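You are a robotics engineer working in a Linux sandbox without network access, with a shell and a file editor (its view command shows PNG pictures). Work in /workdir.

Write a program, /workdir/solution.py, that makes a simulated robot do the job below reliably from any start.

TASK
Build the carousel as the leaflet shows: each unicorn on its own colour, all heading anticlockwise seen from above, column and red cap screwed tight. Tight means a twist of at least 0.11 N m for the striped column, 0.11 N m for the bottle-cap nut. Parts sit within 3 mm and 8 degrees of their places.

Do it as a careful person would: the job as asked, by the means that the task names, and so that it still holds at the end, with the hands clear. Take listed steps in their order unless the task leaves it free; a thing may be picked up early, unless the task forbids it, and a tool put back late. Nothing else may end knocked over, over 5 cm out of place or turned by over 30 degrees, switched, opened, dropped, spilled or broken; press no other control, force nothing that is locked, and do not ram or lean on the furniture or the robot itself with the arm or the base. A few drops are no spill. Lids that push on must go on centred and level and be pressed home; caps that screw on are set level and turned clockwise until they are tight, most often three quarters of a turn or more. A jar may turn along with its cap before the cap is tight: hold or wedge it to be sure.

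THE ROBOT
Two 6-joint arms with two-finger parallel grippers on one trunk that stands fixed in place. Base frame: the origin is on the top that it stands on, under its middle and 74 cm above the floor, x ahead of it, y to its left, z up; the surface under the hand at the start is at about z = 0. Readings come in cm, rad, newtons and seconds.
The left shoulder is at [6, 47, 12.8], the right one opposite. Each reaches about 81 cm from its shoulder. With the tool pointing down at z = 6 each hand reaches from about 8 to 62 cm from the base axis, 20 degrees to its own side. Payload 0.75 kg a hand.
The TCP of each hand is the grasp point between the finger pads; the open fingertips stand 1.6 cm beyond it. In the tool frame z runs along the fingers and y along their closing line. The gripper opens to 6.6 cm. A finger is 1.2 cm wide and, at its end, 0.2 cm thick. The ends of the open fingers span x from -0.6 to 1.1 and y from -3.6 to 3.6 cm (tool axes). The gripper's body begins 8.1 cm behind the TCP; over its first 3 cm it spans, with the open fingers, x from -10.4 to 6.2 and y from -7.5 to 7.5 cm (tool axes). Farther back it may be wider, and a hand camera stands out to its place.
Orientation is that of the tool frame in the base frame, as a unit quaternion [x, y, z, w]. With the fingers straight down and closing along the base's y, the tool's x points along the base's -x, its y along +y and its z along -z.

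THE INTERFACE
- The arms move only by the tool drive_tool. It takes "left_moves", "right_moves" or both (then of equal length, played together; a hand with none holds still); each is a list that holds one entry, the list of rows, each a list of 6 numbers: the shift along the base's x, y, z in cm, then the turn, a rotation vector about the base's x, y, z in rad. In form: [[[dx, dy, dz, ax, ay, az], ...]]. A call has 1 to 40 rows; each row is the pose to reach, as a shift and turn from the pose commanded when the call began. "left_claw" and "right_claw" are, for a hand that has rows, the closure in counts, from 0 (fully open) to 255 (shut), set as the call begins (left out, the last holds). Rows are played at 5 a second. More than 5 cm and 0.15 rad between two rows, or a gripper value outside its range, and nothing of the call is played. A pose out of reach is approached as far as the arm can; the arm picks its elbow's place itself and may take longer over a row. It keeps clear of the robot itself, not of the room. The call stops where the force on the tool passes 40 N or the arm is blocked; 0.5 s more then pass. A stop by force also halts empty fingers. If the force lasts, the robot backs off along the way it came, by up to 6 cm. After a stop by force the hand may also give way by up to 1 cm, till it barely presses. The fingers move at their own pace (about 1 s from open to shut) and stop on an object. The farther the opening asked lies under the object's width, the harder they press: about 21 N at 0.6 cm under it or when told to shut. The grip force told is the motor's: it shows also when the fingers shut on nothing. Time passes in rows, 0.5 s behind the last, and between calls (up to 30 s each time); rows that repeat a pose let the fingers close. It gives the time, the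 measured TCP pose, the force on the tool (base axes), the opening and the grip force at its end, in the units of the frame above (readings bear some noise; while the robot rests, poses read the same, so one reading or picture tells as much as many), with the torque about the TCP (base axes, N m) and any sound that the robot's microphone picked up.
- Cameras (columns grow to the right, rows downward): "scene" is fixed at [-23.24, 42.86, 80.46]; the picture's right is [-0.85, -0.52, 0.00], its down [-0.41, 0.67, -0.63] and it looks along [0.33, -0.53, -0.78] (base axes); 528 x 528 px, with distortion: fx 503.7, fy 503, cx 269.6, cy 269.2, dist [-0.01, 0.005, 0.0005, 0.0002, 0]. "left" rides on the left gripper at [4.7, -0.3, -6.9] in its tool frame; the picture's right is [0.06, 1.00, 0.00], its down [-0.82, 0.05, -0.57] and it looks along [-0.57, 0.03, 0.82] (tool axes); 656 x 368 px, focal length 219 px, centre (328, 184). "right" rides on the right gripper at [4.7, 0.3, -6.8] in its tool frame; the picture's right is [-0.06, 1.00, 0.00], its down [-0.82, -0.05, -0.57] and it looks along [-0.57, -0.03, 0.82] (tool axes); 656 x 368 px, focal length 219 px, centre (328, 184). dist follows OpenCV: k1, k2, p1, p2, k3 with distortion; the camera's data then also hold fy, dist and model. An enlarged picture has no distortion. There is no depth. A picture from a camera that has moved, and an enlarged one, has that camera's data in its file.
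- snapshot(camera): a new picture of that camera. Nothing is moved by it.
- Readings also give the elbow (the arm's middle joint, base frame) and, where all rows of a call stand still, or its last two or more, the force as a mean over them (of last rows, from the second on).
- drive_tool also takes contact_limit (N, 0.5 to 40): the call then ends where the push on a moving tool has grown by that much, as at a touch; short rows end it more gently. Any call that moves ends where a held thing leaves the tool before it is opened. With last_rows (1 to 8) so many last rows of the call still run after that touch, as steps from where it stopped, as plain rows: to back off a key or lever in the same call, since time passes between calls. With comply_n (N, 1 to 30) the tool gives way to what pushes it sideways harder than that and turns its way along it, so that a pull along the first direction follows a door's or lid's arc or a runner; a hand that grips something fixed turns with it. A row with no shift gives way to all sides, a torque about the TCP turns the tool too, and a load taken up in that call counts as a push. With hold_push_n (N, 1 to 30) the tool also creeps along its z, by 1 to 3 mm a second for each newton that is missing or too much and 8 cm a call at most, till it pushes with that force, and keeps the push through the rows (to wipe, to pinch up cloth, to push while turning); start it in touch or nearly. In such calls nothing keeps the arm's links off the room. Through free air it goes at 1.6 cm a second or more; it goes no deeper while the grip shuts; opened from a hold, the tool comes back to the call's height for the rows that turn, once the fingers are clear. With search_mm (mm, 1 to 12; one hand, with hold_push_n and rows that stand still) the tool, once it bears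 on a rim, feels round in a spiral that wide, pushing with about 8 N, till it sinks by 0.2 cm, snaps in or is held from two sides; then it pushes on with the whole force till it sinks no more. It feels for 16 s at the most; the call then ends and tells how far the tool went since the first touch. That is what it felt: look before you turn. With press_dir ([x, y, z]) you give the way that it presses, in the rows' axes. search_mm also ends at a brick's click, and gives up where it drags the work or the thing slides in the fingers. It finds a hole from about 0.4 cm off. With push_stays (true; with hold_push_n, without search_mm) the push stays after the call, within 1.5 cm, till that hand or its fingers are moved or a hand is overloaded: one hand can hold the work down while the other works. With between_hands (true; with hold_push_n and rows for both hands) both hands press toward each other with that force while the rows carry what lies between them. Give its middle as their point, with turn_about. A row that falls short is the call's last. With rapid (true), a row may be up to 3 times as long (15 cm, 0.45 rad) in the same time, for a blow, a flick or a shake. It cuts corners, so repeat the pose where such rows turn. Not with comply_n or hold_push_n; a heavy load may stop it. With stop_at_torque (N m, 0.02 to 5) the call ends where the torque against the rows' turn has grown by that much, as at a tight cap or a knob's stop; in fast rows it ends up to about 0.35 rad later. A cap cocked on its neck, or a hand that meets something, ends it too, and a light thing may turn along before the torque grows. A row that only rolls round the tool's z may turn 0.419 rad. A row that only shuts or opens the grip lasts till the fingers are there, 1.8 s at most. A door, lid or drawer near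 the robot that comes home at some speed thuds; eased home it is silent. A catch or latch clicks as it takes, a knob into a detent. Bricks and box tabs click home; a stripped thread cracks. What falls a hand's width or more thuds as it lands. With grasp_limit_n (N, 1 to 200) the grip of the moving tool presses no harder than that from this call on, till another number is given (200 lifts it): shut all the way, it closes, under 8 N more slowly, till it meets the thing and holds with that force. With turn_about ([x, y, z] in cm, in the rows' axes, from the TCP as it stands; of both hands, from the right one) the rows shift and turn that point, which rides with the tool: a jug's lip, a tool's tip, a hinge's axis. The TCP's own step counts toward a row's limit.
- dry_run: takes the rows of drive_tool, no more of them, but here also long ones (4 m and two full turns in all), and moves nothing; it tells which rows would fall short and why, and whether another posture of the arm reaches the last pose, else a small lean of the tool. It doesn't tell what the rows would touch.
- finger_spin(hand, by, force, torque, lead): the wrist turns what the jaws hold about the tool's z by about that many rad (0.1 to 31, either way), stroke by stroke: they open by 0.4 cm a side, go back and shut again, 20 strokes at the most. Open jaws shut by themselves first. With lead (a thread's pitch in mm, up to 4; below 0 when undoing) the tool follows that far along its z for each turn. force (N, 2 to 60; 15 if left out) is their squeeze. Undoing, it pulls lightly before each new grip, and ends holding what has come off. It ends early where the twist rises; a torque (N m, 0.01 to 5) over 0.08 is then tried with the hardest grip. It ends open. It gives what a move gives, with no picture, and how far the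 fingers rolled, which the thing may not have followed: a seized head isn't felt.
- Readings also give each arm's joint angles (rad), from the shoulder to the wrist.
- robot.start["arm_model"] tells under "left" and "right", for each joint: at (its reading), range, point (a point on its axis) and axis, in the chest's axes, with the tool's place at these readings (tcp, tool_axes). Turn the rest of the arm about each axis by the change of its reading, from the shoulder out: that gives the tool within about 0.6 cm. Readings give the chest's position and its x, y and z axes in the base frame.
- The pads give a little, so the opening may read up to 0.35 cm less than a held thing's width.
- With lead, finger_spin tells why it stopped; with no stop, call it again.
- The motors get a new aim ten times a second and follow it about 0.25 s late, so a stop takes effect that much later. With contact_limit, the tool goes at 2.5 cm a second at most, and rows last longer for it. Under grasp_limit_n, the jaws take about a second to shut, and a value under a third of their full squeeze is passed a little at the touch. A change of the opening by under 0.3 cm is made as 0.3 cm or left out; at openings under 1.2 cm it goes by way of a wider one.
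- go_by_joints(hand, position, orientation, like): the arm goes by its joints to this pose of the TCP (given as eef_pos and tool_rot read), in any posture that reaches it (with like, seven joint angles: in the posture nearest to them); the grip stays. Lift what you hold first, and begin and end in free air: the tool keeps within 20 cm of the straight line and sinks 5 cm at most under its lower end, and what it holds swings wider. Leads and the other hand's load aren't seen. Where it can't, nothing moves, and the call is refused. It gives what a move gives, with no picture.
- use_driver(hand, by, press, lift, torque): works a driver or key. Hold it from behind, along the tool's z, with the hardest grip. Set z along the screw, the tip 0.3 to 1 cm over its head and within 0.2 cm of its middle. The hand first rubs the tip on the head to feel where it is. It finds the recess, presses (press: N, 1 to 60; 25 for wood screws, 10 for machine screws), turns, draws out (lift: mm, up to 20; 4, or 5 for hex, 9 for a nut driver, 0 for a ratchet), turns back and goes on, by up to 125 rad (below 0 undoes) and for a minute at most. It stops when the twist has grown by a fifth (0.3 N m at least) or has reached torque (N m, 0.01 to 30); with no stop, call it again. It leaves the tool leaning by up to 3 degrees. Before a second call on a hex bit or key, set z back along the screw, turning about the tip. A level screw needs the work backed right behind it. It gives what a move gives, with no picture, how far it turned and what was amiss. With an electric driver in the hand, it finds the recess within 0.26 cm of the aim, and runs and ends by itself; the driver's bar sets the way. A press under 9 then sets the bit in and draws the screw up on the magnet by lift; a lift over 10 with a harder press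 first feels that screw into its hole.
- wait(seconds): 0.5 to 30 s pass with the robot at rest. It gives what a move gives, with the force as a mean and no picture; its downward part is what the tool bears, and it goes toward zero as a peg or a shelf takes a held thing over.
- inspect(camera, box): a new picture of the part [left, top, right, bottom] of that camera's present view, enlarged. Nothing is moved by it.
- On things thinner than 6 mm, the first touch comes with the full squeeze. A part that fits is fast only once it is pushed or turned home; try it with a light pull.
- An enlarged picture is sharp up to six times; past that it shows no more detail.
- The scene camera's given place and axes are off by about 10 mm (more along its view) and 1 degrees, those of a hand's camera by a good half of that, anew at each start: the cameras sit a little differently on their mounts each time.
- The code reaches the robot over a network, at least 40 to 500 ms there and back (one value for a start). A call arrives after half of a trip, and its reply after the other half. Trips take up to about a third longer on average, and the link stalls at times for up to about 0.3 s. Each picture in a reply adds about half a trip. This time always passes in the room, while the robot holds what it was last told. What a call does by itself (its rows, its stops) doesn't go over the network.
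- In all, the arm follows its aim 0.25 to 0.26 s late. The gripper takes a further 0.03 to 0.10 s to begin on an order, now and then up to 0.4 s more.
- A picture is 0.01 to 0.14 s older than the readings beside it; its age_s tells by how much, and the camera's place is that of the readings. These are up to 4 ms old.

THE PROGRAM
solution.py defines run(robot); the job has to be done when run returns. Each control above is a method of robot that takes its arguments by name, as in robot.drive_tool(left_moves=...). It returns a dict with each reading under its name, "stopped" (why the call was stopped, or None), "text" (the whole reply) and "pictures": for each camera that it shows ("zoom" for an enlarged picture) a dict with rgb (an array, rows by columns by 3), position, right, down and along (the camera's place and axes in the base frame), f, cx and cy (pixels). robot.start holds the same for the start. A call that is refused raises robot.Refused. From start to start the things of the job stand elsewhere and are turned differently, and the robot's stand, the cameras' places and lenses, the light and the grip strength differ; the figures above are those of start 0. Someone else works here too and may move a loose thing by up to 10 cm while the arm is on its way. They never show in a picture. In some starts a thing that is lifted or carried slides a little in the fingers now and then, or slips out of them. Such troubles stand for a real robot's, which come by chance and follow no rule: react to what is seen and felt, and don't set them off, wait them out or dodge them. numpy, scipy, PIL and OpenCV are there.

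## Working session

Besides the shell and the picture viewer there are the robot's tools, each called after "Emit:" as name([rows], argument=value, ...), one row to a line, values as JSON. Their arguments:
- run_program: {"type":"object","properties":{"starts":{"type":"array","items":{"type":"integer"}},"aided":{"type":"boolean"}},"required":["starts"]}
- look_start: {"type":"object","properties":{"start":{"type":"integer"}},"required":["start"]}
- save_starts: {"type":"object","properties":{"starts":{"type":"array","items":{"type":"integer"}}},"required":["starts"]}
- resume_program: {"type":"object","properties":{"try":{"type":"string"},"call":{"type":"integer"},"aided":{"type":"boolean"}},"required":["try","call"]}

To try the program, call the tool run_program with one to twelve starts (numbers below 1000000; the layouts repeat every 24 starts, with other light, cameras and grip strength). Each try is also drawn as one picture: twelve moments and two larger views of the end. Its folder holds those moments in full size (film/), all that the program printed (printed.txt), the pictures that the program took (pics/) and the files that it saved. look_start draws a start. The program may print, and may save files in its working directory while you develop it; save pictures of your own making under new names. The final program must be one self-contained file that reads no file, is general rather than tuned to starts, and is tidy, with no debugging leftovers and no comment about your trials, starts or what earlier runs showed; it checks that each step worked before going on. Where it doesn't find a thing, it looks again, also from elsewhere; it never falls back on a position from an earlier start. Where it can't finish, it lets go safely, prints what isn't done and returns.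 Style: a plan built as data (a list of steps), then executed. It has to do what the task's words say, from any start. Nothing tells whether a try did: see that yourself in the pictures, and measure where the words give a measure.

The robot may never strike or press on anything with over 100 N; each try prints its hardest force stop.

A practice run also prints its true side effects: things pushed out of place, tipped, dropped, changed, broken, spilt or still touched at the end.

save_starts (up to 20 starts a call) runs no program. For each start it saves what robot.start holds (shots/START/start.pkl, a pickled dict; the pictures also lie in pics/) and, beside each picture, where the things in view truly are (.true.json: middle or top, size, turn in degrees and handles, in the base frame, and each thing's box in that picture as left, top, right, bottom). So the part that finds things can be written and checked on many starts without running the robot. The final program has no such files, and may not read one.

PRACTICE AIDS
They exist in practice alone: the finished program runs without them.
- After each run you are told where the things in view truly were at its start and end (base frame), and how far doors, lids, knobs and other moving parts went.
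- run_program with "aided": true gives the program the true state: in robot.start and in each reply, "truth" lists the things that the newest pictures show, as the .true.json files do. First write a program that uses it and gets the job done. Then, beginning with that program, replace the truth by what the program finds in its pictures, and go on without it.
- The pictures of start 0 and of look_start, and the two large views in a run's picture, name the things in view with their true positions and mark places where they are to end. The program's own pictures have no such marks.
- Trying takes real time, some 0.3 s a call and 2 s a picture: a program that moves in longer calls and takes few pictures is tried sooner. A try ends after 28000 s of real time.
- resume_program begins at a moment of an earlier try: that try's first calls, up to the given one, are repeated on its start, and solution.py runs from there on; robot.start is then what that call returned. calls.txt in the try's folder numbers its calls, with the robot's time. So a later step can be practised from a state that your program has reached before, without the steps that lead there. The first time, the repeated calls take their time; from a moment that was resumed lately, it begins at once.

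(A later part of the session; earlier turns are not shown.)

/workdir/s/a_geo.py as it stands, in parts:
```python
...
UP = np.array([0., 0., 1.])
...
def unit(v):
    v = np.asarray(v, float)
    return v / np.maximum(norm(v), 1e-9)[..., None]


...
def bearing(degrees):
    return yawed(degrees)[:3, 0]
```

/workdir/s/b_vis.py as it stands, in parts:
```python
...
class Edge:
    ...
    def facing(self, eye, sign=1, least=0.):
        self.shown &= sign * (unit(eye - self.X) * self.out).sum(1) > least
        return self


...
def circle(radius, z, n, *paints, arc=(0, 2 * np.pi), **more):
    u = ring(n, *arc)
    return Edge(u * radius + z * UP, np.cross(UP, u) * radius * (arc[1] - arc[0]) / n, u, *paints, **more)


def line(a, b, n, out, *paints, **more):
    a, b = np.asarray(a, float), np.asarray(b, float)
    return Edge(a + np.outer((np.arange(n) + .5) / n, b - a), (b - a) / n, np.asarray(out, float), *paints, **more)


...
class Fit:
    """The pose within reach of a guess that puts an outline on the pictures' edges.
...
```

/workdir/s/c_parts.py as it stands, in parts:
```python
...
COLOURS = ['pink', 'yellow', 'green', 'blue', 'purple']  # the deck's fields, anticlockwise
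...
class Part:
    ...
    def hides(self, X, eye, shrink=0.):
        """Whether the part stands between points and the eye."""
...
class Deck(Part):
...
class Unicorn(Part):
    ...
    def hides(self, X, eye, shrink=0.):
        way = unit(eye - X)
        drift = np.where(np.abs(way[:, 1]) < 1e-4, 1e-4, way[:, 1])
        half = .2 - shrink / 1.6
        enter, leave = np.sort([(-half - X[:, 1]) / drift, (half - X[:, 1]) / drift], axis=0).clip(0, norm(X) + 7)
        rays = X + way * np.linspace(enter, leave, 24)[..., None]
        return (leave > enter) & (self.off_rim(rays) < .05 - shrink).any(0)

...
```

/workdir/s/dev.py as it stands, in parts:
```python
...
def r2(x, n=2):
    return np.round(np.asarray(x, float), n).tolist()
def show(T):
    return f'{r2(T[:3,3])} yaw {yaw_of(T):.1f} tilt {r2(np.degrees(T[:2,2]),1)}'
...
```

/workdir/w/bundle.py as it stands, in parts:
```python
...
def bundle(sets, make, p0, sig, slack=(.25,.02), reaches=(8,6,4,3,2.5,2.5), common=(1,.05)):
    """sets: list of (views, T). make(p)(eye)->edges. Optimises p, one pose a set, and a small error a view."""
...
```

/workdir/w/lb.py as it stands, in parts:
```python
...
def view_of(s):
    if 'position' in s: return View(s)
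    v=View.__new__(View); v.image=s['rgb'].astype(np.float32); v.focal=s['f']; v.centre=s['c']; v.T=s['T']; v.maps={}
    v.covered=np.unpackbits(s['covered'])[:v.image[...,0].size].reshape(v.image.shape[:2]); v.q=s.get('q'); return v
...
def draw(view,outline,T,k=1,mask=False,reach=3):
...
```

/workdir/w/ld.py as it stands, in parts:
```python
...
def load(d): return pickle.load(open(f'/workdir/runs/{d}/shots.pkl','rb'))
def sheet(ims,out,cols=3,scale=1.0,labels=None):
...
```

```bash
cd /workdir/s; cat dev.py exp5.py exp6.py exp7.py mk.sh res.sh; cat ../w/v.py ../w/bundle.py ../w/b1.py ../w/lb.py
```

```text
# ================================================================ development only
import pickle, time, traceback, sys
SHOTS = []
_look = Arm.look
def _look2(self, at=None):
    v = _look(self, at)
    f = sys._getframe(2).f_code.co_name
    SHOTS.append(dict(rgb=v.image.clip(0,255).astype(np.uint8), f=v.focal, c=v.centre, T=v.T, lens=self.lens.T, q=v.q, side=self.side, opening=self.opening,
                      covered=np.packbits(v.covered), tag=f, truth=self.readings.get('truth'), time=self.readings['time'], flaws=self.flaws.copy(),
                      tool=self.tool, parts={p.name: p.T for p in CELL[0].parts} if CELL else None))
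    v.n = len(SHOTS) - 1
    return v
Arm.look = _look2
CELL = []
_look3 = Cell.look
def _look4(self, arm, at=None):
    v = _look3(self, arm, at)
    SHOTS[-1].update(covered=np.packbits(v.covered), tag=sys._getframe(1).f_code.co_name)
    return v
Cell.look = _look4
_init = Cell.__init__
def _init2(self, robot):
    _init(self, robot); CELL[:] = [self]
Cell.__init__ = _init2
def save(robot, **more):
    pickle.dump(dict(shots=SHOTS, start={k: v for k, v in robot.start.items() if k != 'pictures'}, **more), open('shots.pkl', 'wb'))
def r2(x, n=2):
    return np.round(np.asarray(x, float), n).tolist()
def show(T):
    return f'{r2(T[:3,3])} yaw {yaw_of(T):.1f} tilt {r2(np.degrees(T[:2,2]),1)}'
def showgap(g):
    return f'{r2(g[:3])} {r2(np.degrees(g[3:]),1)}'
def now():
    return CELL[0].arms[0].readings['time']
def trace(cls, name, after=None):
    inner = getattr(cls, name)
    def outer(self, *a, **k):
        r = inner(self, *a, **k)
        print(f'{now():.0f} {name}', after(self, r, *a, **k) if after else '')
        return r
    setattr(cls, name, outer)
_fit = Fit.__init__
FITS = []
def _fit2(self, views, outline, guess, *a, **k):
    _fit(self, views, outline, guess, *a, **k)
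    FITS.append(f'[#{",".join(str(getattr(v, "n", "")) for v in views)} sh {self.share:.2f} sup {self.support:.0f} d {showgap(gap_to(guess, self.T))}]')
Fit.__init__ = _fit2
def lastfits(n):
    return ' '.join(FITS[-n:])
def force(a):
    return f"F {r2(a.reading('wrist_force'), 1)} M {r2(a.reading('wrist_torque'))} open {a.opening}"
def tru(name):
    for s in SHOTS[::-1]:
        for x in s['truth'] or []:
            if name in x['name']:
                return x
trace(Job, 'refit', lambda s, r, arm, part, *a: f'{part.name} {r} {lastfits(1)}')
trace(Job, 'register', lambda s, r, *a: lastfits(1))
trace(Job, 'measure', lambda s, r, arm, *a: f'{lastfits(1)} off {showgap(gap_to(s.seat(arm.load), arm.load.T))}')
trace(Job, 'pick', lambda s, r, arm, part: f'{part.name} grip {r2(arm.grip[:3, 3])} {r2(arm.grip[:3, 2])} {force(arm)}')
trace(Job, 'watch', lambda s, r, arm, *a: f'{r2(arm.tool[:3, 3], 1)} {r2(arm.tool[:3, 2])}')
def state(c):
    return dict(parts={p.name: p.T for p in c.parts}, built=[p.name for p in c.built], fixtures=[f.T for f in c.fixtures],
                arms=[dict(flaws=a.flaws, lens=a.lens.T, focal=a.lens.focal, tint=a.tint, load=a.load and a.load.name, grip=a.grip, aim=a.aim, trim=a.trim) for a in c.arms])
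CALLS = [0]
_call = Arm.call
def _call2(self, control, **k):
    CALLS[0] += 1
    return _call(self, control, **k)
Arm.call = _call2
STATES = {}
def mark(c, label):
    STATES[CALLS[0]] = pickle.loads(pickle.dumps(state(c)))
    print(f'== {label}: call {CALLS[0]} t {now():.0f}')
trace(Job, 'check_load', lambda s, r, arm: f'{lastfits(1)} part {show(arm.load.T)} true {truly(arm.load)}')
TN = {'spacer': 'spacer', 'cap': 'nut', 'deck': 'carousel deck', 'canopy': 'striped canopy', 'column': 'column', 'base': 'carousel base'}
def truly(part):
    x = tru(TN.get(part.name) or part.colour + ' carousel')
    return x and (x['centre'], x['yaw'], x['tilt'])
def resumed(robot):
    """a job with the state that RES holds"""
    import base64
    start, st, n = pickle.loads(base64.b64decode(RES))
    class R:
        def __getattr__(s, k): return getattr(robot, k)
    r = R(); r.__dict__['start'] = dict(start, **{k: v for k, v in robot.start.items() if k not in ('pictures', 'arm_model')})
    r.start['pictures'] = {h: dict(rgb=np.zeros((368, 656, 3), np.uint8), f=219, cx=328, cy=184, position=[0, 0, 0], right=[1, 0, 0], down=[0, 1, 0], along=[0, 0, 1]) for h in ('left', 'right')}
    c = Job(r); by = {p.name: p for p in c.parts}
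    for k, T in st['parts'].items(): by[k].T = T
    c.built = [by[k] for k in st['built']]
    for a, d in zip(c.arms, st['arms']):
        a.flaws, a.lens.T, a.tint, a.load, a.grip = d['flaws'], d['lens'], d['tint'], d['load'] and by[d['load']], d['grip']
        a.lens.focal, a.aim, a.trim = d['focal'], d['aim'], d['trim']
    CALLS[0] = n
    return c, r
_settle = Arm.settle
def _settle2(self, T, *a, **k):
    n = CALLS[0]; r = _settle(self, T, *a, **k)
    print(f'{now():.0f} settle n{CALLS[0] - n} r {r:.3f} {showgap(gap_to(T, self.tool))} trim {r2(self.trim * 1000, 0)}')
    return r
Arm.settle = _settle2
def run(robot):
    c = Job(robot)
    try:
        S = c.calibrate()
        print('n', len(S), 'miss', r2(c.adjust(S), 1), 'base', r2(c.base.place), [r2(a.tint) for a in c.arms])
        c.survey()
        mark(c, 'survey')
        for part in (c.spacer, c.deck, c.column):
            arm = c.arms[int(part.place[1] < 0)]
            c.pick(arm, part)
            mark(c, 'picked')
            turn = c.bring(arm, part, [c.base] + [c.deck] * (part is c.column))
            mark(c, 'brought')
            if part is c.column:
                break
            seat = c.seat(part) @ turn
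            for h in (c.entry(part) - .5, .6, 0):
                r = arm.slide(raised(seat, h) @ inv(arm.grip), .3, contact_limit=10)
                print('down', h, r['stopped'], showgap(gap_to(seat, part.T)), force(arm))
            c.release(arm)
            part.T = seat
            c.built.append(part)
            c.refit(c.other(arm), part); print('true', truly(part), truly(c.base), show(c.base.T))
            part.T = seat
            c.rest(arm)
            mark(c, 'placed')
    except Exception:
        traceback.print_exc()
    save(robot, states=STATES)
def run(robot):
    c, robot = resumed(robot)
    try:
        arm, w, part = c.arms[0], c.arms[1], c.column
        def peek(tag, look=True):
            if look: c.look(w, np.concatenate([c.base.frame(.5), part.frame(.5)]))
            print(f'{now():.0f}', tag, r2(arm.tool[:3, 3]), r2(arm.q[5]), r2(arm.reading('wrist_force'), 0), arm.reading('wrist_torque')[2], *([truly(part), truly(c.deck)[1], truly(c.base)[:2]] if look else []))
        arm.load = None
        arm.set_opening(6.6)
        aim = [arm.chain(arm.q + [0, -.02, 0, 0, 0, 0] if 0 else arm.q)[0]]
        A = aim[0]
        arm.call('go_by_joints', hand='left', position=A[:3, 3].tolist(), orientation=Rotation.from_matrix(A[:3, :3]).as_quat().tolist(), like=arm.reading('joint angles').tolist())
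        def send(poses, **o):
            r = arm.call('drive_tool', left_moves=[[gap_to(aim[0], T).tolist() for T in poses]], **o); aim[0] = poses[-1]; return r
        def roll(to, **o):
            a = arm.q[5] - to
            n = int(abs(a) / .4) + 1
            return send([aim[0] @ pose(turn=(0, 0, a * (i + 1) / n)) for i in range(n)], **o)
        def centre():
            T = arm.tool
            shift = moved(part.T, [0, 0, 7.6]) - T[:3, 3]
            turn = np.cross(T[:3, 2], -UP)
            send([pose(aim[0][:3, 3] + shift, pose(turn=turn)[:3, :3] @ aim[0][:3, :3])] * 3)
            print('  centre', r2(shift), r2(np.degrees(turn), 1))
        part.T = pose(c.base.place + [0, 0, 7.0])
        roll(2.8)
        for k in range(3):
            arm.call('wait', seconds=8)
            centre()
        arm.call('wait', seconds=8)
        c.refit(arm, part, .4)
        centre()
        for k in range(7):
            arm.set_opening(0)
            send([raised(aim[0], -.75), raised(aim[0], -1.5), raised(aim[0], -1.5)])
            if k == 5:
                for j in range(16):
                    r = roll(arm.q[5] - .2)
                    peek(f'step {(r["stopped"] or "")[:60]} {r.get("sound", "")}', j % 2)
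                print(r['text'][-300:])
                break
            r = roll(-2.6, stop_at_torque=.2)
            peek(f'roll {(r["stopped"] or "")[:60]}')
            send([raised(aim[0], .75), raised(aim[0], 1.5), raised(aim[0], 1.5)])
            arm.set_opening(4)
            roll(2.8)
            part.T = pose(part.place - [0, 0, .1])
            centre()
    except Exception:
        traceback.print_exc()
    save(robot, states=STATES)
def run(robot):
    c = Job(robot); rng = np.random.default_rng(1)
    try:
        a = c.arms[0]
        for b in c.arms:
            b.anchor(); b.play(b.swing(b.q, b.solve(c.rest_pose(b))))
        inner = Arm.command
        def cmd(self, aims, *x, **k):
            q, u = self.q, self.aim; r = inner(self, aims, *x, **k)
            print('  du', np.round((self.aim - u) * 1000, 1), 'dq', np.round((self.q - q) * 1000, 1), r2(moved(a.tool, p) - moved(T, p)))
            return r
        np.set_printoptions(formatter={'float': lambda v: '%4.1f' % v})
        for x, y, z, yaw, pitch in ((20, -2, 19, -80, 0),):
            T = hand_pose((x, y, z), yaw, pitch)
            a.play(a.swing(a.q, a.solve(T))); print('went', showgap(gap_to(T, a.tool)))
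            p = np.array([0, 0, 5.])
            Arm.command = cmd
            for k in range(4): a.command([a.aim] * 2)
            a.settle(T, .02, p)
            for k in range(3): a.command([a.aim] * 2)
            for j, d in ((0, .001), (2, .002), (2, -.002), (0, -.001)):
                for k in range(6): a.command([a.aim + np.eye(6)[j] * d] * 2)
    except Exception:
        traceback.print_exc()
#!/bin/sh
cd /workdir/s; cat [a-z]_*.py "$@" > ../solution.py; python3 -m py_compile ../solution.py
#!/bin/sh
# res.sh RUN CALL exp.py
cd /workdir/s; python3 - "$1" "$2" <<'PY'
import pickle,sys,base64
D=pickle.load(open(f'/workdir/runs/{sys.argv[1]}/shots.pkl','rb')); n=int(sys.argv[2])
open('res.py','w').write('RES = %r\n'%base64.b64encode(pickle.dumps((D['start'],D['states'][n],n))))
PY
./mk.sh dev.py res.py $3
exec(open('/workdir/w/lb.py').read())
# v.py run scale cols idx[:names] ...
D=load(sys.argv[1]); ims=[]; L=[]
for a in sys.argv[4:]:
    i,_,n=a.partition(':')
    if n: im,t=overlay(D,int(i),n.split(','),mask=False)
    else: im,t=D['shots'][int(i)]['rgb'],i
    ims.append(im); L.append(t)
sheet(ims,'a.png',int(sys.argv[3]),float(sys.argv[2]),L)
exec(open('/workdir/w/lb.py').read())
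def bundle(sets, make, p0, sig, slack=(.25,.02), reaches=(8,6,4,3,2.5,2.5), common=(1,.05)):
    """sets: list of (views, T). make(p)(eye)->edges. Optimises p, one pose a set, and a small error a view."""
    p=np.array(p0,float); sig=np.broadcast_to(sig,p.shape).astype(float)
    items=[(k,v) for k,(vs,T) in enumerate(sets) for v in vs]
    xs=np.zeros((len(sets),6)); xv=np.zeros((len(items),6))
    def Tof(xs,xv,i):
        k=items[i][0]; return sets[k][1]@pose(xs[k,:3],xs[k,3:])@pose(xv[i,:3],xv[i,3:])
    for reach in reaches:
        obs=[]
        for i,(k,v) in enumerate(items):
            T=Tof(xs,xv,i); eye=v.eye(T); E=make(p)(eye)
            allX=np.concatenate([e.X for e in E]); shown=np.concatenate([e.shown for e in E])
            (X,uv,n,w),_=find_edges(v,E,T,reach)
            idx=np.flatnonzero(shown)[cKDTree(allX[shown]).query(X)[1]] if len(X) else np.zeros(0,int)
            D=[]
            for j in range(len(p)):
                q=p.copy(); q[j]+=1e-4; A=np.concatenate([e.X for e in make(q)(eye)])
                D.append((A[idx]-allX[idx])/1e-4 if len(A)==len(allX) else 0*allX[idx])
            obs.append((X,uv,n,w,np.array(D)))
        def res(z):
            dp=z[:len(p)]; a=z[len(p):len(p)+xs.size].reshape(xs.shape); b=z[len(p)+xs.size:].reshape(xv.shape)
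            r=[(p+dp-p0)/sig,(a/np.repeat(common,3)).ravel(),(b/np.repeat(slack,3)).ravel()]
            for i,(X,uv,n,w,D) in enumerate(obs):
                r.append(((uv-items[i][1].project(moved(Tof(a,b,i),X+np.tensordot(dp,D,1))))*n).sum(1)*np.sqrt(w)/max(.5,reach/4))
            return np.concatenate(r)
        z=least_squares(res,np.r_[0*p,xs.ravel(),xv.ravel()],loss='cauchy',max_nfev=12).x
        xs=z[len(p):len(p)+xs.size].reshape(xs.shape); xv=z[len(p)+xs.size:].reshape(xv.shape); p=p+z[:len(p)]
    return p,[(v,Tof(xs,xv,i)) for i,(k,v) in enumerate(items)]
exec(open('/workdir/w/bundle.py').read())
D=load('012_start5'); c=job_of(D)
def make(p):
    r,rt,h,top,rb=p
    return lambda eye:[circle(rt,h,40,'wood'),circle(rb,0,40,weight=.5).facing(eye,1,.05),*flanks(r,.3,8.7,eye,40,'purple white'),*stud_outline(9,top,eye)]
T=pose((21.8,15.3,.6))
vs=[view_of(D['shots'][i]) for i in (15,16,17,18,23,24,25)]
p,fits=bundle([(vs,T)],make,[1.22,1.2,9,12.4,1.2],[.2,.2,.5,.01,.2],slack=(.12,.01),common=(1,.02))
print(r2(p,3)); 
ims=[]
for v,T in fits:
    print(show(T))
    im=draw(v,make(p),T,2); u=v.project(moved(T,[0,0,5]))*2; u=np.clip(u,[200,220],[1112,516]).astype(int)
    ims.append(im[u[1]-220:u[1]+220,u[0]-200:u[0]+200])
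sheet(ims,'a.png',4,.85)
import os,sys,pickle,glob
os.chdir('/workdir/w')
for f in sorted(glob.glob('/workdir/s/[a-z]_*.py')): exec(compile(open(f).read(),f,'exec'))
from ld import load,sheet
def r2(x,n=2): return np.round(np.asarray(x,float),n).tolist()
def show(T): return f'{r2(T[:3,3])} yaw {yaw_of(T):.1f} tilt {r2(np.degrees(T[:2,2]),1)}'
def view_of(s):
    if 'position' in s: return View(s)
    v=View.__new__(View); v.image=s['rgb'].astype(np.float32); v.focal=s['f']; v.centre=s['c']; v.T=s['T']; v.maps={}
    v.covered=np.unpackbits(s['covered'])[:v.image[...,0].size].reshape(v.image.shape[:2]); v.q=s.get('q'); return v
def truth(L,name):
    if isinstance(L,dict): L=L['start']['truth']
    return [x for x in L if name in x['name']][0]
def draw(view,outline,T,k=1,mask=False,reach=3):
    im=view.image.copy()
    if mask: im[view.covered>0]=im[view.covered>0]*.6+[0,0,80]
    im=cv2.resize(im.clip(0,255).astype(np.uint8),None,fx=k,fy=k,interpolation=cv2.INTER_CUBIC)
    if outline is None: return im
    E=outline(view.eye(T))
    dot=lambda u,c,r:cv2.circle(im,tuple(np.round(((u+.5)*k-.5)*16).astype(int)),r,c,-1,cv2.LINE_AA,4)
    for e in E:
        for u in view.project(moved(T,e.X[e.shown])):
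            if np.abs(u).max()<5000: dot(u,(255,0,0),14)
    for u in find_edges(view,E,T,reach)[0][1]: dot(u,(0,255,0),10)
    return im
class Stub:
    def __init__(s,D,k=0):
        s.start=dict(D['start'],pictures=pickle.load(open(f'/workdir/shots/{k}/start.pkl','rb'))['pictures'])
def cell_of(D):
    c=Cell(Stub(D))
    for a in c.arms:
        sh=[s for s in D['shots'] if s['side']==a.side]
        if sh: a.lens.T=sh[-1]['lens']; a.flaws=sh[-1]['flaws']
    return c
def load2(d): return pickle.load(open(f'/workdir/runs/{d}/shots2.pkl','rb'))
TN={'spacer':'spacer','cap':'nut','deck':'carousel deck','canopy':'striped canopy','column':'column','base':'carousel base'}
def true_pose(D,part):
    t=truth(D,TN.get(part.name) or part.colour+' carousel'); c=np.array(t['centre']); h=t['size'][2]
    return yawed(t['yaw']-90*(part.name=='deck'),c-[0,0,h/2]),t
def job_of(D,s=None):
    c=Job(Stub(D)); s=s or D['shots'][-1]
    for p in c.parts: p.T=s['parts'][p.name]
    return c
def part_of(c,name): return [p for p in c.parts if p.name.startswith(name)][0]
def overlay(D,i,names,mask=True,k=1,reach=.6):
    """fits each named part alone and draws it"""
    s=D['shots'][i]; c=job_of(D,s); v=view_of(s); E=[]; txt=str(i)
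    for n in names:
        p=part_of(c,n); o=c.outline([p],p.T); f=Fit([v],o,p.T,(.5,p.slack),reach); txt+=f' {n} {f.share:.2f} {f.support:.0f}'
        E+=[e.moved(f.T) for e in o(v.eye(f.T))]
    return draw(v,lambda e:E,pose(),k,mask),txt
```

View /workdir/start0/pics/000_scene.png

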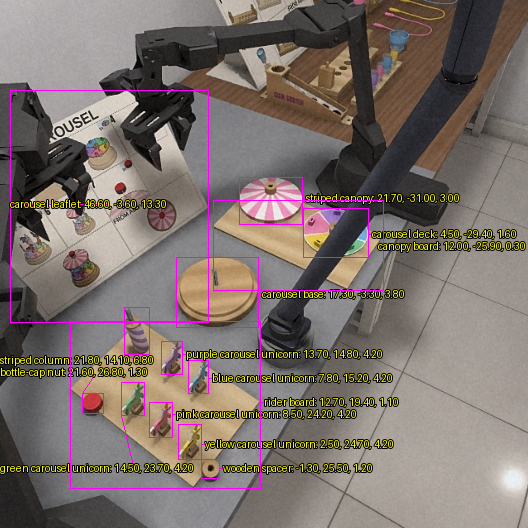

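```bash
cd /workdir; python3 - <<'E'
import json,glob
for k in (0,5):
    f=glob.glob(f'shots/{k}/**/*scene*.true.json',recursive=True)[0]
    D=json.load(open(f))
    for x in (D if isinstance(D,list) else D.get('things',D)):
        print({a:b for a,b in x.items() if a not in('box',)})
    print()
E
ls runs; cat w/ld.py; ls w
```

```text
{'name': 'carousel base', 'centre': [17.3, -3.3, 3.8], 'size': [16.0, 16.0, 7.6], 'yaw': 42.0, 'tilt': 0, 'foot_top_z': [0.0, 7.6]}
{'name': 'wooden spacer', 'centre': [-1.3, 25.5, 1.2], 'size': [2.6, 2.6, 1.4], 'yaw': 87.0, 'tilt': 24, 'foot_top_z': [0.0, 2.3]}
{'name': 'carousel deck', 'centre': [4.5, -29.4, 1.6], 'size': [13.8, 13.9, 2.0], 'yaw': 94.0, 'tilt': 0, 'foot_top_z': [0.6, 2.6]}
{'name': 'pink carousel unicorn', 'centre': [8.5, 24.2, 4.2], 'size': [4.8, 0.4, 7.1], 'yaw': -95.0, 'tilt': 1, 'foot_top_z': [0.6, 7.7]}
{'name': 'yellow carousel unicorn', 'centre': [2.5, 24.7, 4.2], 'size': [4.8, 0.4, 7.1], 'yaw': -95.0, 'tilt': 1, 'foot_top_z': [0.6, 7.7]}
{'name': 'green carousel unicorn', 'centre': [14.5, 23.7, 4.2], 'size': [4.8, 0.4, 7.1], 'yaw': -95.0, 'tilt': 1, 'foot_top_z': [0.6, 7.7]}
{'name': 'blue carousel unicorn', 'centre': [7.8, 15.2, 4.2], 'size': [4.8, 0.4, 7.1], 'yaw': -95.0, 'tilt': 1, 'foot_top_z': [0.6, 7.7]}
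{'name': 'purple carousel unicorn', 'centre': [13.7, 14.8, 4.2], 'size': [4.8, 0.4, 7.1], 'yaw': -95.0, 'tilt': 1, 'foot_top_z': [0.6, 7.7]}
{'name': 'striped canopy', 'centre': [21.7, -31.0, 3.0], 'size': [14.4, 14.4, 4.8], 'yaw': -88.0, 'tilt': 0, 'foot_top_z': [0.6, 5.4]}
{'name': 'striped column', 'centre': [21.8, 14.1, 6.8], 'size': [2.5, 2.5, 12.4], 'yaw': 85.0, 'tilt': 0, 'foot_top_z': [0.6, 13.0]}
{'name': 'bottle-cap nut', 'centre': [21.6, 26.8, 1.3], 'size': [3.0, 3.0, 1.4], 'yaw': 143.0, 'tilt': 0, 'foot_top_z': [0.6, 2.1]}
{'name': 'carousel leaflet', 'centre': [46.6, -3.6, 13.3], 'size': [42.0, 19.3, 26.5], 'yaw': -101.0, 'tilt': 0, 'foot_top_z': [0.0, 26.5]}
{'name': 'canopy board', 'centre': [12.0, -25.9, 0.3], 'size': [17.0, 33.0, 0.6], 'yaw': -91.0, 'tilt': 0, 'foot_top_z': [0.0, 0.6]}
{'name': 'rider board', 'centre': [12.7, 19.4, 1.1], 'size': [17.0, 28.0, 2.1], 'yaw': -95.0, 'tilt': 0, 'foot_top_z': [0.0, 2.1]}

{'name': 'carousel base', 'centre': [20.3, -2.3, 3.8], 'size': [16.0, 16.0, 7.6], 'yaw': -42.0, 'tilt': 0, 'foot_top_z': [0.0, 7.6]}
{'name': 'wooden spacer', 'centre': [17.1, 22.8, 1.3], 'size': [2.6, 2.6, 1.4], 'yaw': -81.0, 'tilt': 0, 'foot_top_z': [0.6, 2.0]}
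{'name': 'carousel deck', 'centre': [4.9, -23.8, 1.6], 'size': [13.8, 13.9, 2.0], 'yaw': 95.0, 'tilt': 0, 'foot_top_z': [0.6, 2.6]}
{'name': 'pink carousel unicorn', 'centre': [7.9, 24.0, 4.2], 'size': [4.8, 0.4, 7.1], 'yaw': -90.0, 'tilt': 2, 'foot_top_z': [0.6, 7.7]}
{'name': 'yellow carousel unicorn', 'centre': [1.9, 24.0, 4.2], 'size': [4.8, 0.4, 7.1], 'yaw': -90.0, 'tilt': 2, 'foot_top_z': [0.6, 7.7]}
{'name': 'green carousel unicorn', 'centre': [13.9, 24.0, 4.2], 'size': [4.8, 0.4, 7.1], 'yaw': -90.0, 'tilt': 2, 'foot_top_z': [0.6, 7.7]}
{'name': 'blue carousel unicorn', 'centre': [7.9, 15.0, 4.2], 'size': [4.8, 0.4, 7.1], 'yaw': -90.0, 'tilt': 2, 'foot_top_z': [0.6, 7.7]}
{'name': 'purple carousel unicorn', 'centre': [13.9, 15.0, 4.2], 'size': [4.8, 0.4, 7.1], 'yaw': -90.0, 'tilt': 2, 'foot_top_z': [0.6, 7.7]}
{'name': 'striped canopy', 'centre': [22.2, -27.0, 3.0], 'size': [14.4, 14.4, 4.8], 'yaw': 89.0, 'tilt': 0, 'foot_top_z': [0.6, 5.4]}
{'name': 'striped column', 'centre': [22.0, 15.0, 6.8], 'size': [2.5, 2.5, 12.4], 'yaw': 90.0, 'tilt': 0, 'foot_top_z': [0.6, 13.0]}
{'name': 'bottle-cap nut', 'centre': [19.3, 27.7, 1.3], 'size': [3.0, 3.0, 1.4], 'yaw': 121.0, 'tilt': 0, 'foot_top_z': [0.6, 2.1]}
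{'name': 'carousel leaflet', 'centre': [45.5, -6.5, 13.3], 'size': [42.0, 19.3, 26.5], 'yaw': -96.0, 'tilt': 0, 'foot_top_z': [0.0, 26.5]}
{'name': 'rider board', 'centre': [12.5, 19.5, 1.1], 'size': [17.0, 28.0, 2.1], 'yaw': -90.0, 'tilt': 0, 'foot_top_z': [0.0, 2.1]}
{'name': 'canopy board', 'centre': [13.4, -26.9, 0.3], 'size': [17.0, 33.0, 0.6], 'yaw': -91.0, 'tilt': 0, 'foot_top_z': [0.0, 0.6]}

003_start23
004_start1
005_start1
006_start1
007_start1
007_start4
008_start1
008_start13
009_start1
010_start1
011_start0
011_start10
011_start13
011_start2
011_start23
011_start3
011_start5
011_start7
012_start13
012_start5
013_start13
013_start5
014_start5
015_start5
016_start5
017_start5
018_start5
019_start5
020_start13
020_start2
020_start5
021_start5
022_start5
023_start13
import pickle, numpy as np, cv2
from PIL import Image, ImageDraw
def load(d): return pickle.load(open(f'/workdir/runs/{d}/shots.pkl','rb'))
def sheet(ims,out,cols=3,scale=1.0,labels=None):
    ims=[Image.fromarray(np.asarray(a).astype(np.uint8)) for a in ims]
    ims=[a.resize((int(a.width*scale),int(a.height*scale)),Image.LANCZOS) if scale!=1 else a for a in ims]
    W=max(a.width for a in ims);H=max(a.height for a in ims)
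    im=Image.new('RGB',(W*cols,H*((len(ims)+cols-1)//cols)))
    for i,a in enumerate(ims):
        ImageDraw.Draw(a).text((5,5),str(labels[i] if labels is not None else i),fill=(255,0,0))
        im.paste(a,(W*(i%cols),H*(i//cols)))
    im.save(out)
a.png
b.png
b1.py
bundle.py
c1.py
c2.py
c3.py
c4.py
cal.py
cal011.pkl
fake.py
id.py
lay.py
lb.py
ld.py
lib0.py
m0.png
m1.png
m2.png
m3.png
mont.py
poses011.pkl
shapes.py
t.py
t1.py
t10.py
t11.py
t12.py
t13.py
t2.py
t3.py
t4.py
t5.py
t6.py
t7.py
t8.py
t9.py
v.py
vis.py
```

```bash
cd /workdir/w; python3 - <<'E'
exec(open('/workdir/w/lb.py').read())
for r in ('013_start5','013_start13'):
    D=load(r)
    print(r,[(i,s['tag'],s['side'][0],int(s['f'])) for i,s in enumerate(D['shots']) if i>14])
E
tail -60 ../runs/013_start5/printed.txt | cut -c1-220
```

```text
013_start5 [(15, 'views_of', 'l', 382), (16, 'views_of', 'l', 400), (17, 'views_of', 'l', 374), (18, 'views_of', 'l', 386), (19, 'views_of', 'r', 387), (20, 'views_of', 'r', 400), (21, 'views_of', 'r', 375), (22, 'views_of', 'r', 390), (23, 'views_of', 'l', 599), (24, 'views_of', 'l', 592), (25, 'views_of', 'l', 594), (26, 'refit', 'l', 824), (27, 'refit', 'l', 709), (28, 'check_load', 'l', 550), (29, 'check_load', 'l', 550), (30, 'measure', 'l', 352), (31, 'measure', 'r', 582), (32, 'refit', 'r', 946), (33, 'refit', 'r', 371), (34, 'refit', 'r', 325), (35, 'check_load', 'r', 281), (36, 'check_load', 'r', 282), (37, 'measure', 'l', 467), (38, 'measure', 'l', 459), (39, 'refit', 'l', 718), (40, 'refit', 'l', 702), (41, 'refit', 'l', 354), (42, 'check_load', 'l', 281), (43, 'check_load', 'l', 280), (44, 'measure', 'l', 218), (45, 'measure', 'r', 343)]
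013_start13 [(15, 'views_of', 'l', 377), (16, 'views_of', 'l', 396), (17, 'views_of', 'r', 390), (18, 'views_of', 'r', 406), (19, 'views_of', 'r', 379), (20, 'views_of', 'r', 393), (21, 'refit', 'l', 814), (22, 'refit', 'l', 739), (23, 'check_load', 'l', 570), (24, 'check_load', 'l', 570), (25, 'measure', 'l', 379), (26, 'measure', 'r', 633), (27, 'refit', 'r', 1086), (28, 'refit', 'r', 378), (29, 'refit', 'r', 321), (30, 'check_load', 'r', 276), (31, 'check_load', 'r', 274), (32, 'measure', 'l', 513), (33, 'measure', 'l', 509), (34, 'refit', 'l', 883), (35, 'refit', 'l', 702), (36, 'refit', 'l', 423), (37, 'check_load', 'l', 282), (38, 'check_load', 'l', 282), (39, 'measure', 'l', 218), (40, 'measure', 'r', 379)]
== survey: call 76 t 167
178 refit spacer True [#26 sh 0.70 sup 66 d [-0.18, 0.14, 0.32] [1.6, 0.3, 0.0]]
189 settle [0.08, 0.03, -0.09] [-0.1, 0.0, -0.0] F [1.7, -1.0, 6.7] M [0.37, 0.12, -0.06] open 4.2
189 refit spacer True [#27 sh 0.72 sup 65 d [0.01, 0.01, -0.04] [0.6, 0.6, 0.0]]
193 settle [-0.04, -0.05, 0.0] [0.2, 0.1, 0.1] F [1.9, -2.1, 6.6] M [0.39, 0.09, -0.06] open 4.2
200 check_load [#28 sh 0.75 sup 45 d [0.01, 0.03, 0.03] [0.3, 0.1, 0.0]] part [16.73, 23.53, 2.29] yaw 0.1 tilt [0.6, -1.2] true ([16.9, 23.4, 3.0], -66.0, 1)
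202 pick spacer grip [0.25, 0.03, 1.87] [0.0, 0.0, -1.0] F [0.5, -0.7, -10.2] M [-0.36, -0.1, 0.05] open 2.33
== picked: call 89 t 202
206 check_load [#29 sh 0.81 sup 53 d [0.0, -0.0, 0.01] [-0.2, 0.2, 0.0]] part [20.69, -2.37, 9.32] yaw -89.8 tilt [1.7, -0.4] true ([20.4, -2.7, 10.0], -156.0, 2)
211 settle [0.17, -0.1, 0.18] [-0.1, 0.1, -0.0] F [2.1, -5.4, 5.7] M [0.4, 0.01, -0.03] open 2.33
215 watch [12.8, -9.8, 13.4] [0.66, 0.58, -0.49]
215 register [#30 sh 0.93 sup 62 d [0.02, 0.1, -0.02] [-0.2, -0.0, -0.0]]
215 register [#31 sh 0.91 sup 98 d [0.24, -0.37, -0.15] [-0.4, -0.2, 0.0]]
215 measure [#30,31 sh 0.79 sup 71 d [-0.02, 0.0, 0.03] [-0.2, -0.1, 0.0]] off [0.07, -0.19, 5.61] [0.1, -0.2, -90.1]
221 settle [0.0, -0.01, 0.02] [0.0, -0.2, 0.0] F [3.3, -7.4, 4.8] M [0.4, 0.02, -0.01] open 2.3
== brought: call 96 t 221
down 4.07 None [-0.07, -0.07, 4.52] [-0.4, -0.1, -0.5] F [0.9, -2.7, 5.7] M [0.41, 0.02, 0.0] open 2.3
down 0.6 None [0.0, 0.04, 0.56] [-0.3, -0.1, -0.3] F [0.9, -4.7, 6.2] M [0.39, 0.02, -0.03] open 2.3
down 0 stopped in row 2 (left hand): the force on the tool changed by as much as was asked; the commanded pose now lies on the row's line, as far along as the tool got [-0.01, 0.17, -0.02] [0.4, 0.1, 0.1] F [-3.8, 11.5, 
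232 refit spacer True [#32 sh 0.77 sup 55 d [0.22, -0.17, -0.21] [-0.3, -0.4, 0.0]]
true ([20.3, -2.2, 3.7], -157.0, 0) ([20.3, -2.3, 3.8], -42.0, 0) [20.54, -2.04, -0.02] yaw -0.0 tilt [-0.0, 0.2]
== placed: call 103 t 236
241 refit deck True [#33 sh 0.85 sup 296 d [0.15, -0.05, 0.32] [-0.1, -0.6, 0.6]]
251 settle [-0.02, 0.07, -0.02] [-0.1, 0.2, -0.2] F [-0.3, 0.6, 5.8] M [-0.07, -0.03, 0.03] open 4.39
251 refit deck True [#34 sh 0.88 sup 266 d [-0.13, 0.02, 0.03] [-0.0, 0.3, -0.3]]
256 settle [-0.02, -0.04, -0.07] [-0.0, -0.3, -0.1] F [1.2, 1.6, 7.1] M [-0.34, 0.03, -0.09] open 4.39
262 check_load [#35 sh 0.82 sup 197 d [-0.04, 0.01, 0.06] [-0.4, -0.1, 0.0]] part [4.78, -24.19, 2.29] yaw 3.9 tilt [0.2, 1.7] true ([5.0, -24.5, 3.2], 95.0, 1)
264 pick deck grip [0.34, 0.01, 2.47] [-0.0, -0.01, -1.0] F [-0.9, 1.1, -10.3] M [0.42, 0.05, -0.02] open 2.69
== picked: call 116 t 264
268 check_load [#36 sh 0.79 sup 187 d [0.0, -0.0, 0.0] [0.0, 0.0, 0.0]] part [20.26, -1.57, 9.97] yaw 60.0 tilt [1.4, -0.6] true ([20.1, -1.6, 10.8], 151.0, 2)
272 settle [0.22, 0.03, -0.08] [0.2, 0.1, -0.1] F [0.3, 2.3, 6.1] M [-0.43, 0.0, 0.07] open 2.69
276 watch [13.8, 9.6, 13.1] [0.43, -0.68, -0.59]
276 register [#37 sh 0.79 sup 70 d [0.3, -0.05, 0.09] [0.1, 0.1, -0.0]]
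276 measure [#37 sh 0.86 sup 152 d [-0.38, 0.39, 0.07] [0.1, 0.2, -1.9]] off [0.03, 0.54, 3.79] [-0.1, 0.4, 61.8]
291 settle [0.03, -0.01, 0.05] [-0.0, -0.4, -0.0] F [1.2, 2.7, 5.3] M [-0.3, 0.05, 0.03] open 2.69
291 register [#38 sh 0.85 sup 75 d [0.07, -0.07, 0.03] [0.2, 0.1, -0.0]]
291 measure [#38 sh 0.83 sup 143 d [0.02, -0.01, 0.04] [0.2, 0.0, 0.3]] off [0.04, -0.03, 3.88] [-0.5, -0.2, 59.7]
307 settle [0.05, 0.11, 0.13] [0.2, -0.2, 0.1] F [-1.1, -4.1, 1.0] M [0.18, -0.18, 0.03] open 2.69
== brought: call 130 t 307
down 2.67 stopped in row 5 (right hand): the force on the tool changed by as much as was asked; the commanded pose now lies on the row's line, as far along as the tool got [-0.02, 0.0, 3.18] [-0.0, 0.0, 0.0] F [-3.2, -8.
down 0.6 stopped in row 5 (right hand): the force on the tool changed by as much as was asked; the commanded pose now lies on the row's line, as far along as the tool got [-0.03, 0.07, 3.17] [-0.0, 0.1, 0.2] F [-2.4, -7.
down 0 stopped in row 6 (right hand): the force on the tool changed by as much as was asked; the commanded pose now lies on the row's line, as far along as the tool got [-0.06, 0.03, 3.17] [-0.2, 0.2, 0.2] F [-2.8, -9.3,
317 refit deck True [#39 sh 0.83 sup 253 d [-0.1, 0.27, 0.11] [-0.1, -0.1, -0.7]]
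true ([20.3, -2.2, 5.4], 148.0, 0) ([20.3, -2.3, 3.8], -42.0, 0) [20.54, -2.04, -0.02] yaw -0.0 tilt [-0.0, 0.2]
== placed: call 137 t 320
327 refit column True [#40 sh 0.68 sup 91 d [-0.22, 0.12, 0.24] [0.7, 0.2, 0.0]]
338 settle [0.08, 0.03, 0.01] [0.1, 0.0, 0.3] F [1.0, -2.0, 6.3] M [0.38, 0.07, -0.05] open 4.1
338 refit column True [#41 sh 0.80 sup 117 d [-0.15, -0.06, 0.04] [-0.3, 0.9, 0.0]]
342 settle [-0.04, -0.06, -0.04] [-0.1, -0.1, -0.1] F [0.6, -1.9, 6.1] M [0.37, 0.12, -0.06] open 4.1
348 check_load [#42 sh 0.81 sup 83 d [0.03, -0.03, 0.01] [0.5, 0.1, -0.0]] part [21.56, 15.77, 1.57] yaw -0.0 tilt [1.6, -1.5] true ([21.8, 15.4, 7.8], 90.0, 2)
351 pick column grip [-0.03, -0.03, 7.54] [-0.0, 0.01, -1.0] F [0.6, 0.6, -10.0] M [-0.37, -0.1, 0.01] open 2.35
== picked: call 150 t 351
355 check_load [#43 sh 0.84 sup 86 d [-0.01, 0.01, 0.01] [-0.1, -0.1, -0.0]] part [20.39, -2.21, 8.98] yaw -90.0 tilt [3.0, -1.1] true ([20.5, -2.7, 15.2], 0.0, 3)
363 settle [0.12, -0.02, -0.06] [-0.1, -0.1, -0.1] F [2.8, -10.3, -3.6] M [-0.29, -0.2, 0.0] open 2.35
366 watch [10.9, -11.2, 16.7] [0.6, 0.54, -0.59]
366 register [#44 sh 0.80 sup 200 d [0.01, 0.14, 0.19] [-0.1, -0.2, -1.0]]
366 register [#45 sh 0.85 sup 274 d [-0.02, -0.56, -0.16] [-0.1, -0.1, -1.8]]
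366 measure [#44,45 sh 0.86 sup 139 d [-0.05, -0.0, -0.04] [0.0, -0.6, -0.0]] off [0.07, -0.2, 2.08] [-0.3, -0.9, -89.2]
379 settle [-0.04, -0.01, -0.0] [-0.0, 0.2, 0.1] F [7.7, -23.8, 4.7] M [0.37, 0.01, 0.0] open 2.35
== brought: call 160 t 379
```

```bash
cd /workdir/w; python3 v.py 013_start5 1.0 2 33:deck 34:deck 37:deck 39:deck 44:deck 45:deck
```

```text
(no output)
```

View /workdir/w/a.png

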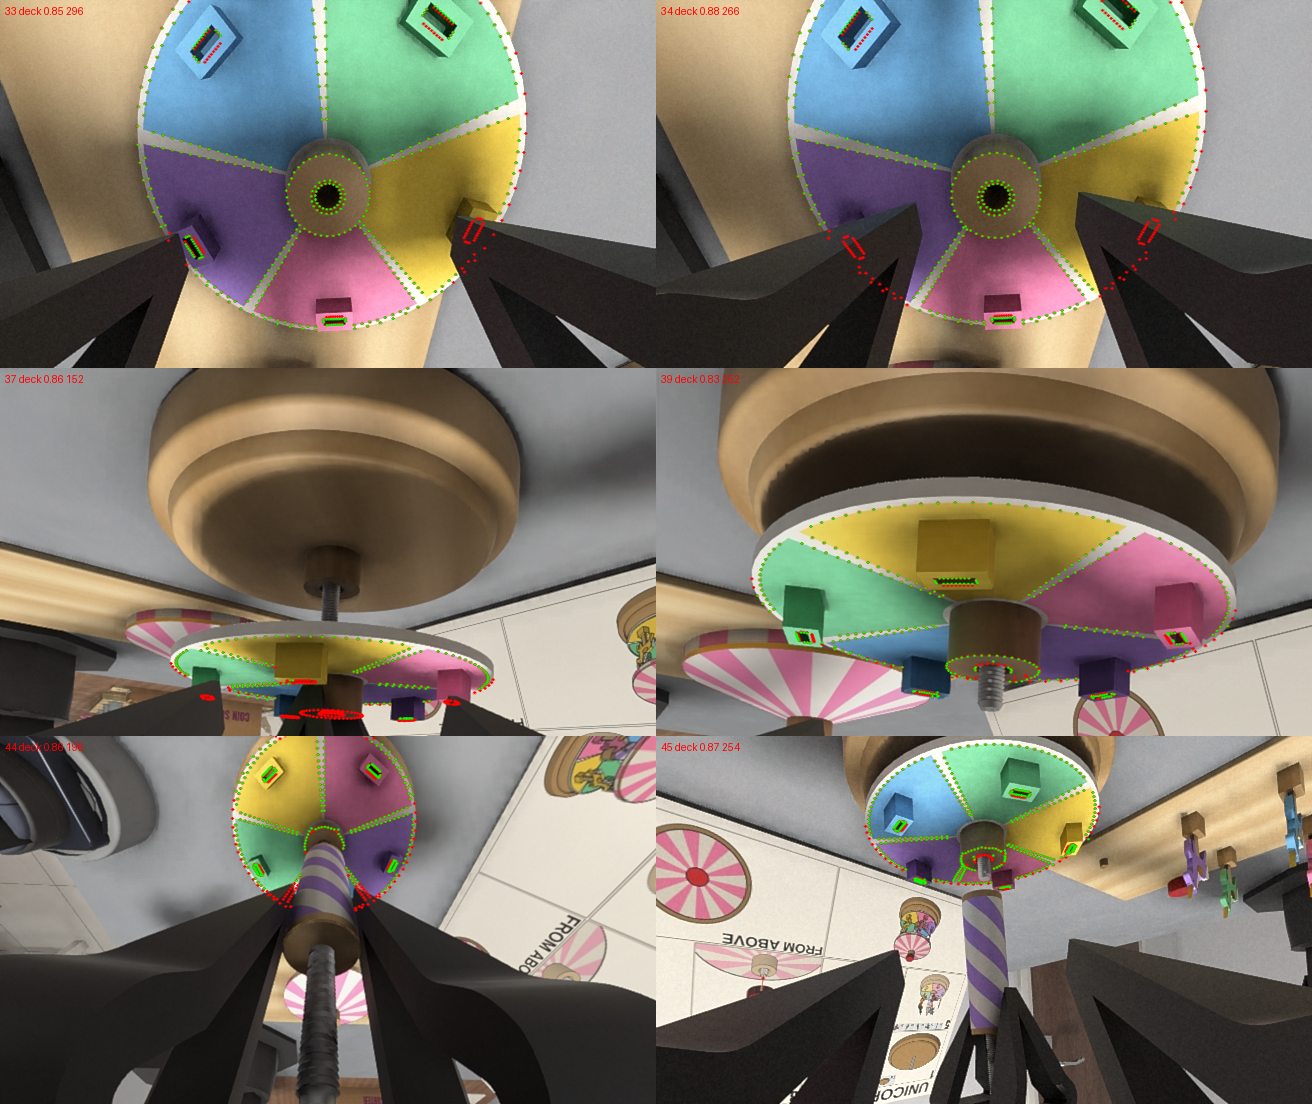

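```bash
cd /workdir/w; python3 - <<'E'
exec(open('/workdir/w/lb.py').read())
D=load('013_start5'); S=D['shots']
def crop(i,x,y,w=110,h=85,k=4): return cv2.resize(S[i]['rgb'][max(y-h//2,0):max(y-h//2,0)+h,x-w//2:x+w//2],None,fx=k,fy=k,interpolation=cv2.INTER_CUBIC)
sheet([crop(33,207,42),crop(33,437,30),crop(33,334,315),crop(39,300,190),crop(39,150,250),crop(39,520,250)],'a.png',3)
E
```

```text
(no output)
```

View /workdir/w/a.png

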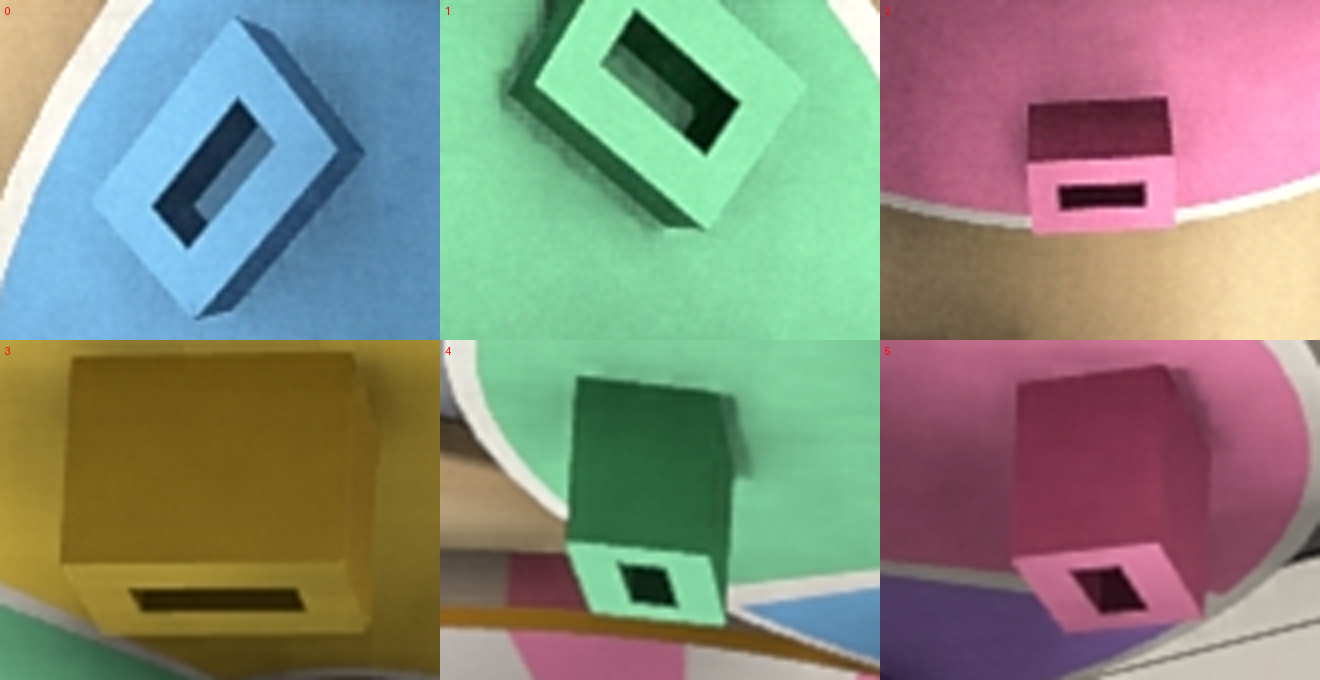

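```bash
cd /workdir/w; cat > b2.py <<'E'
exec(open('/workdir/w/bundle.py').read())
def make(p):
    R,Rf,th,hub,hubtop,SR,ST,l,w,L,W,gap,b1,b2=p
    def edges(eye):
        edges = [circle(R, th, 70, 'white', '!white', weight=.3).facing(eye, -1), circle(R,0,70,'grey',weight=.3).facing(eye,1,.3), circle(hub, hubtop, 40, 'wood'),
                 circle(b1, hubtop - .11, 20, darker=1), circle(b2, hubtop, 20, 'wood', 'wood', weight=.3)]
        half = np.pi / 5 - gap
        for k, colour in enumerate(COLOURS):
            middle = 2 * np.pi * k / 5
            edges.append(circle(Rf, th, 20, colour, '!' + colour, arc=(middle - .93 * half, middle + .93 * half)))
            for sign in (-1, 1):
                u = bearing(np.degrees(middle + sign * half))
                edges.append(line(2 * u + th * UP, 6.5 * u + th * UP, 14, sign * np.cross(UP, u), colour, '!' + colour))
                u, v = bearing(72 * k), bearing(72 * k + 90)
                mouth = u * SR + ST * UP
                for out, along, n in ((w * u, .38 * v, 8), (l * v, .12 * u, 3)):
                    edges.append(line(mouth + sign * out - along, mouth + sign * out + along, n, sign * unit(out), 'any', colour, darker=1))
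                for out, along, n in ((W * u, .7 * v, 10), (L * v, .42 * u, 6)):
                    m=mouth+sign*out
                    edges.append(line(m - along, m + along, n, sign * unit(out), colour, colour, darker=-1).facing(eye,1,.2))
                    m=m-(ST-th)*UP
                    edges.append(line(m - along, m + along, n, sign * unit(out), colour, colour, darker=1,weight=.3).facing(eye,1,.2))
        for e in edges: e.shown&=~dk.hides(e.X,eye,.25)
        return edges
    return edges
dk=Deck()
sets=[]
for r,groups in (('013_start5',[(19,20,21,22,33,34),(39,44,45)]),('013_start13',[(17,18,19,20,28,29)])):
    D=load(r)
    for g in groups:
        T=D['shots'][g[-1]]['parts']['deck']; vs=[view_of(D['shots'][i]) for i in g]
        T=Fit(vs,dk.outline,T,(.5,.03),.5).T
        print(show(T))
        sets.append((vs,T))
p0=[7,6.8,.5,1.4,2,5.5,1.65,.48,.2,.8,.52,.037,.44,.56]
sig=[.1,.001,.1,.1,.1,.1,.1,.1,.1,.1,.1,.01,.1,.1]
p,fits=bundle(sets,make,p0,sig,slack=(.15,.01),common=(1,.02),reaches=(6,4,3,2.5,2.5))
print(dict(zip('R,Rf,th,hub,hubtop,SR,ST,l,w,L,W,gap,b1,b2'.split(','),r2(p,3))))
for v,T in fits: print(show(T))
sheet([draw(v,make(p),T,1) for v,T in [fits[i] for i in (4,5,6,8)]],'a.png',2,1)
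E
time python3 b2.py
```

```text
[4.87, -23.51, 0.72] yaw 4.2 tilt [0.1, 0.3]
[20.53, -1.92, 4.47] yaw 59.0 tilt [-0.1, 0.6]
[1.34, -29.72, 0.61] yaw -167.9 tilt [0.6, -1.0]
{'R': 7.004, 'Rf': 6.8, 'th': 0.438, 'hub': 1.405, 'hubtop': 2.013, 'SR': 5.61, 'ST': 1.621, 'l': 0.476, 'w': 0.167, 'L': 0.802, 'W': 0.493, 'gap': 0.037, 'b1': 0.446, 'b2': 0.573}
[4.91, -23.45, 0.62] yaw 4.1 tilt [-0.2, -0.1]
[4.89, -23.2, 0.72] yaw 4.3 tilt [-0.0, -0.4]
[4.6, -23.39, 0.64] yaw 4.6 tilt [0.4, 0.2]
[4.62, -23.62, 0.56] yaw 4.2 tilt [0.1, 0.4]
[4.94, -23.51, 0.55] yaw 4.2 tilt [-0.4, 0.3]
[4.8, -23.49, 0.62] yaw 3.9 tilt [-0.0, 0.3]
[20.61, -2.05, 4.42] yaw 59.3 tilt [-0.1, 0.3]
[20.55, -1.97, 4.34] yaw 59.0 tilt [-0.1, 0.3]
[20.79, -2.24, 4.27] yaw 57.2 tilt [-0.3, 0.4]
[1.37, -29.68, 0.6] yaw -167.8 tilt [-0.2, -0.4]
[1.36, -29.42, 0.65] yaw -167.9 tilt [-0.1, -0.7]
[1.09, -29.59, 0.7] yaw -167.7 tilt [0.5, -0.0]
[1.12, -29.87, 0.65] yaw -167.9 tilt [0.1, 0.2]
[1.35, -29.73, 0.63] yaw -168.1 tilt [-0.2, 0.1]
[1.34, -29.77, 0.61] yaw -168.1 tilt [-0.2, 0.1]
real	0m33.271s
user	0m39.498s
sys	0m0.320s
```

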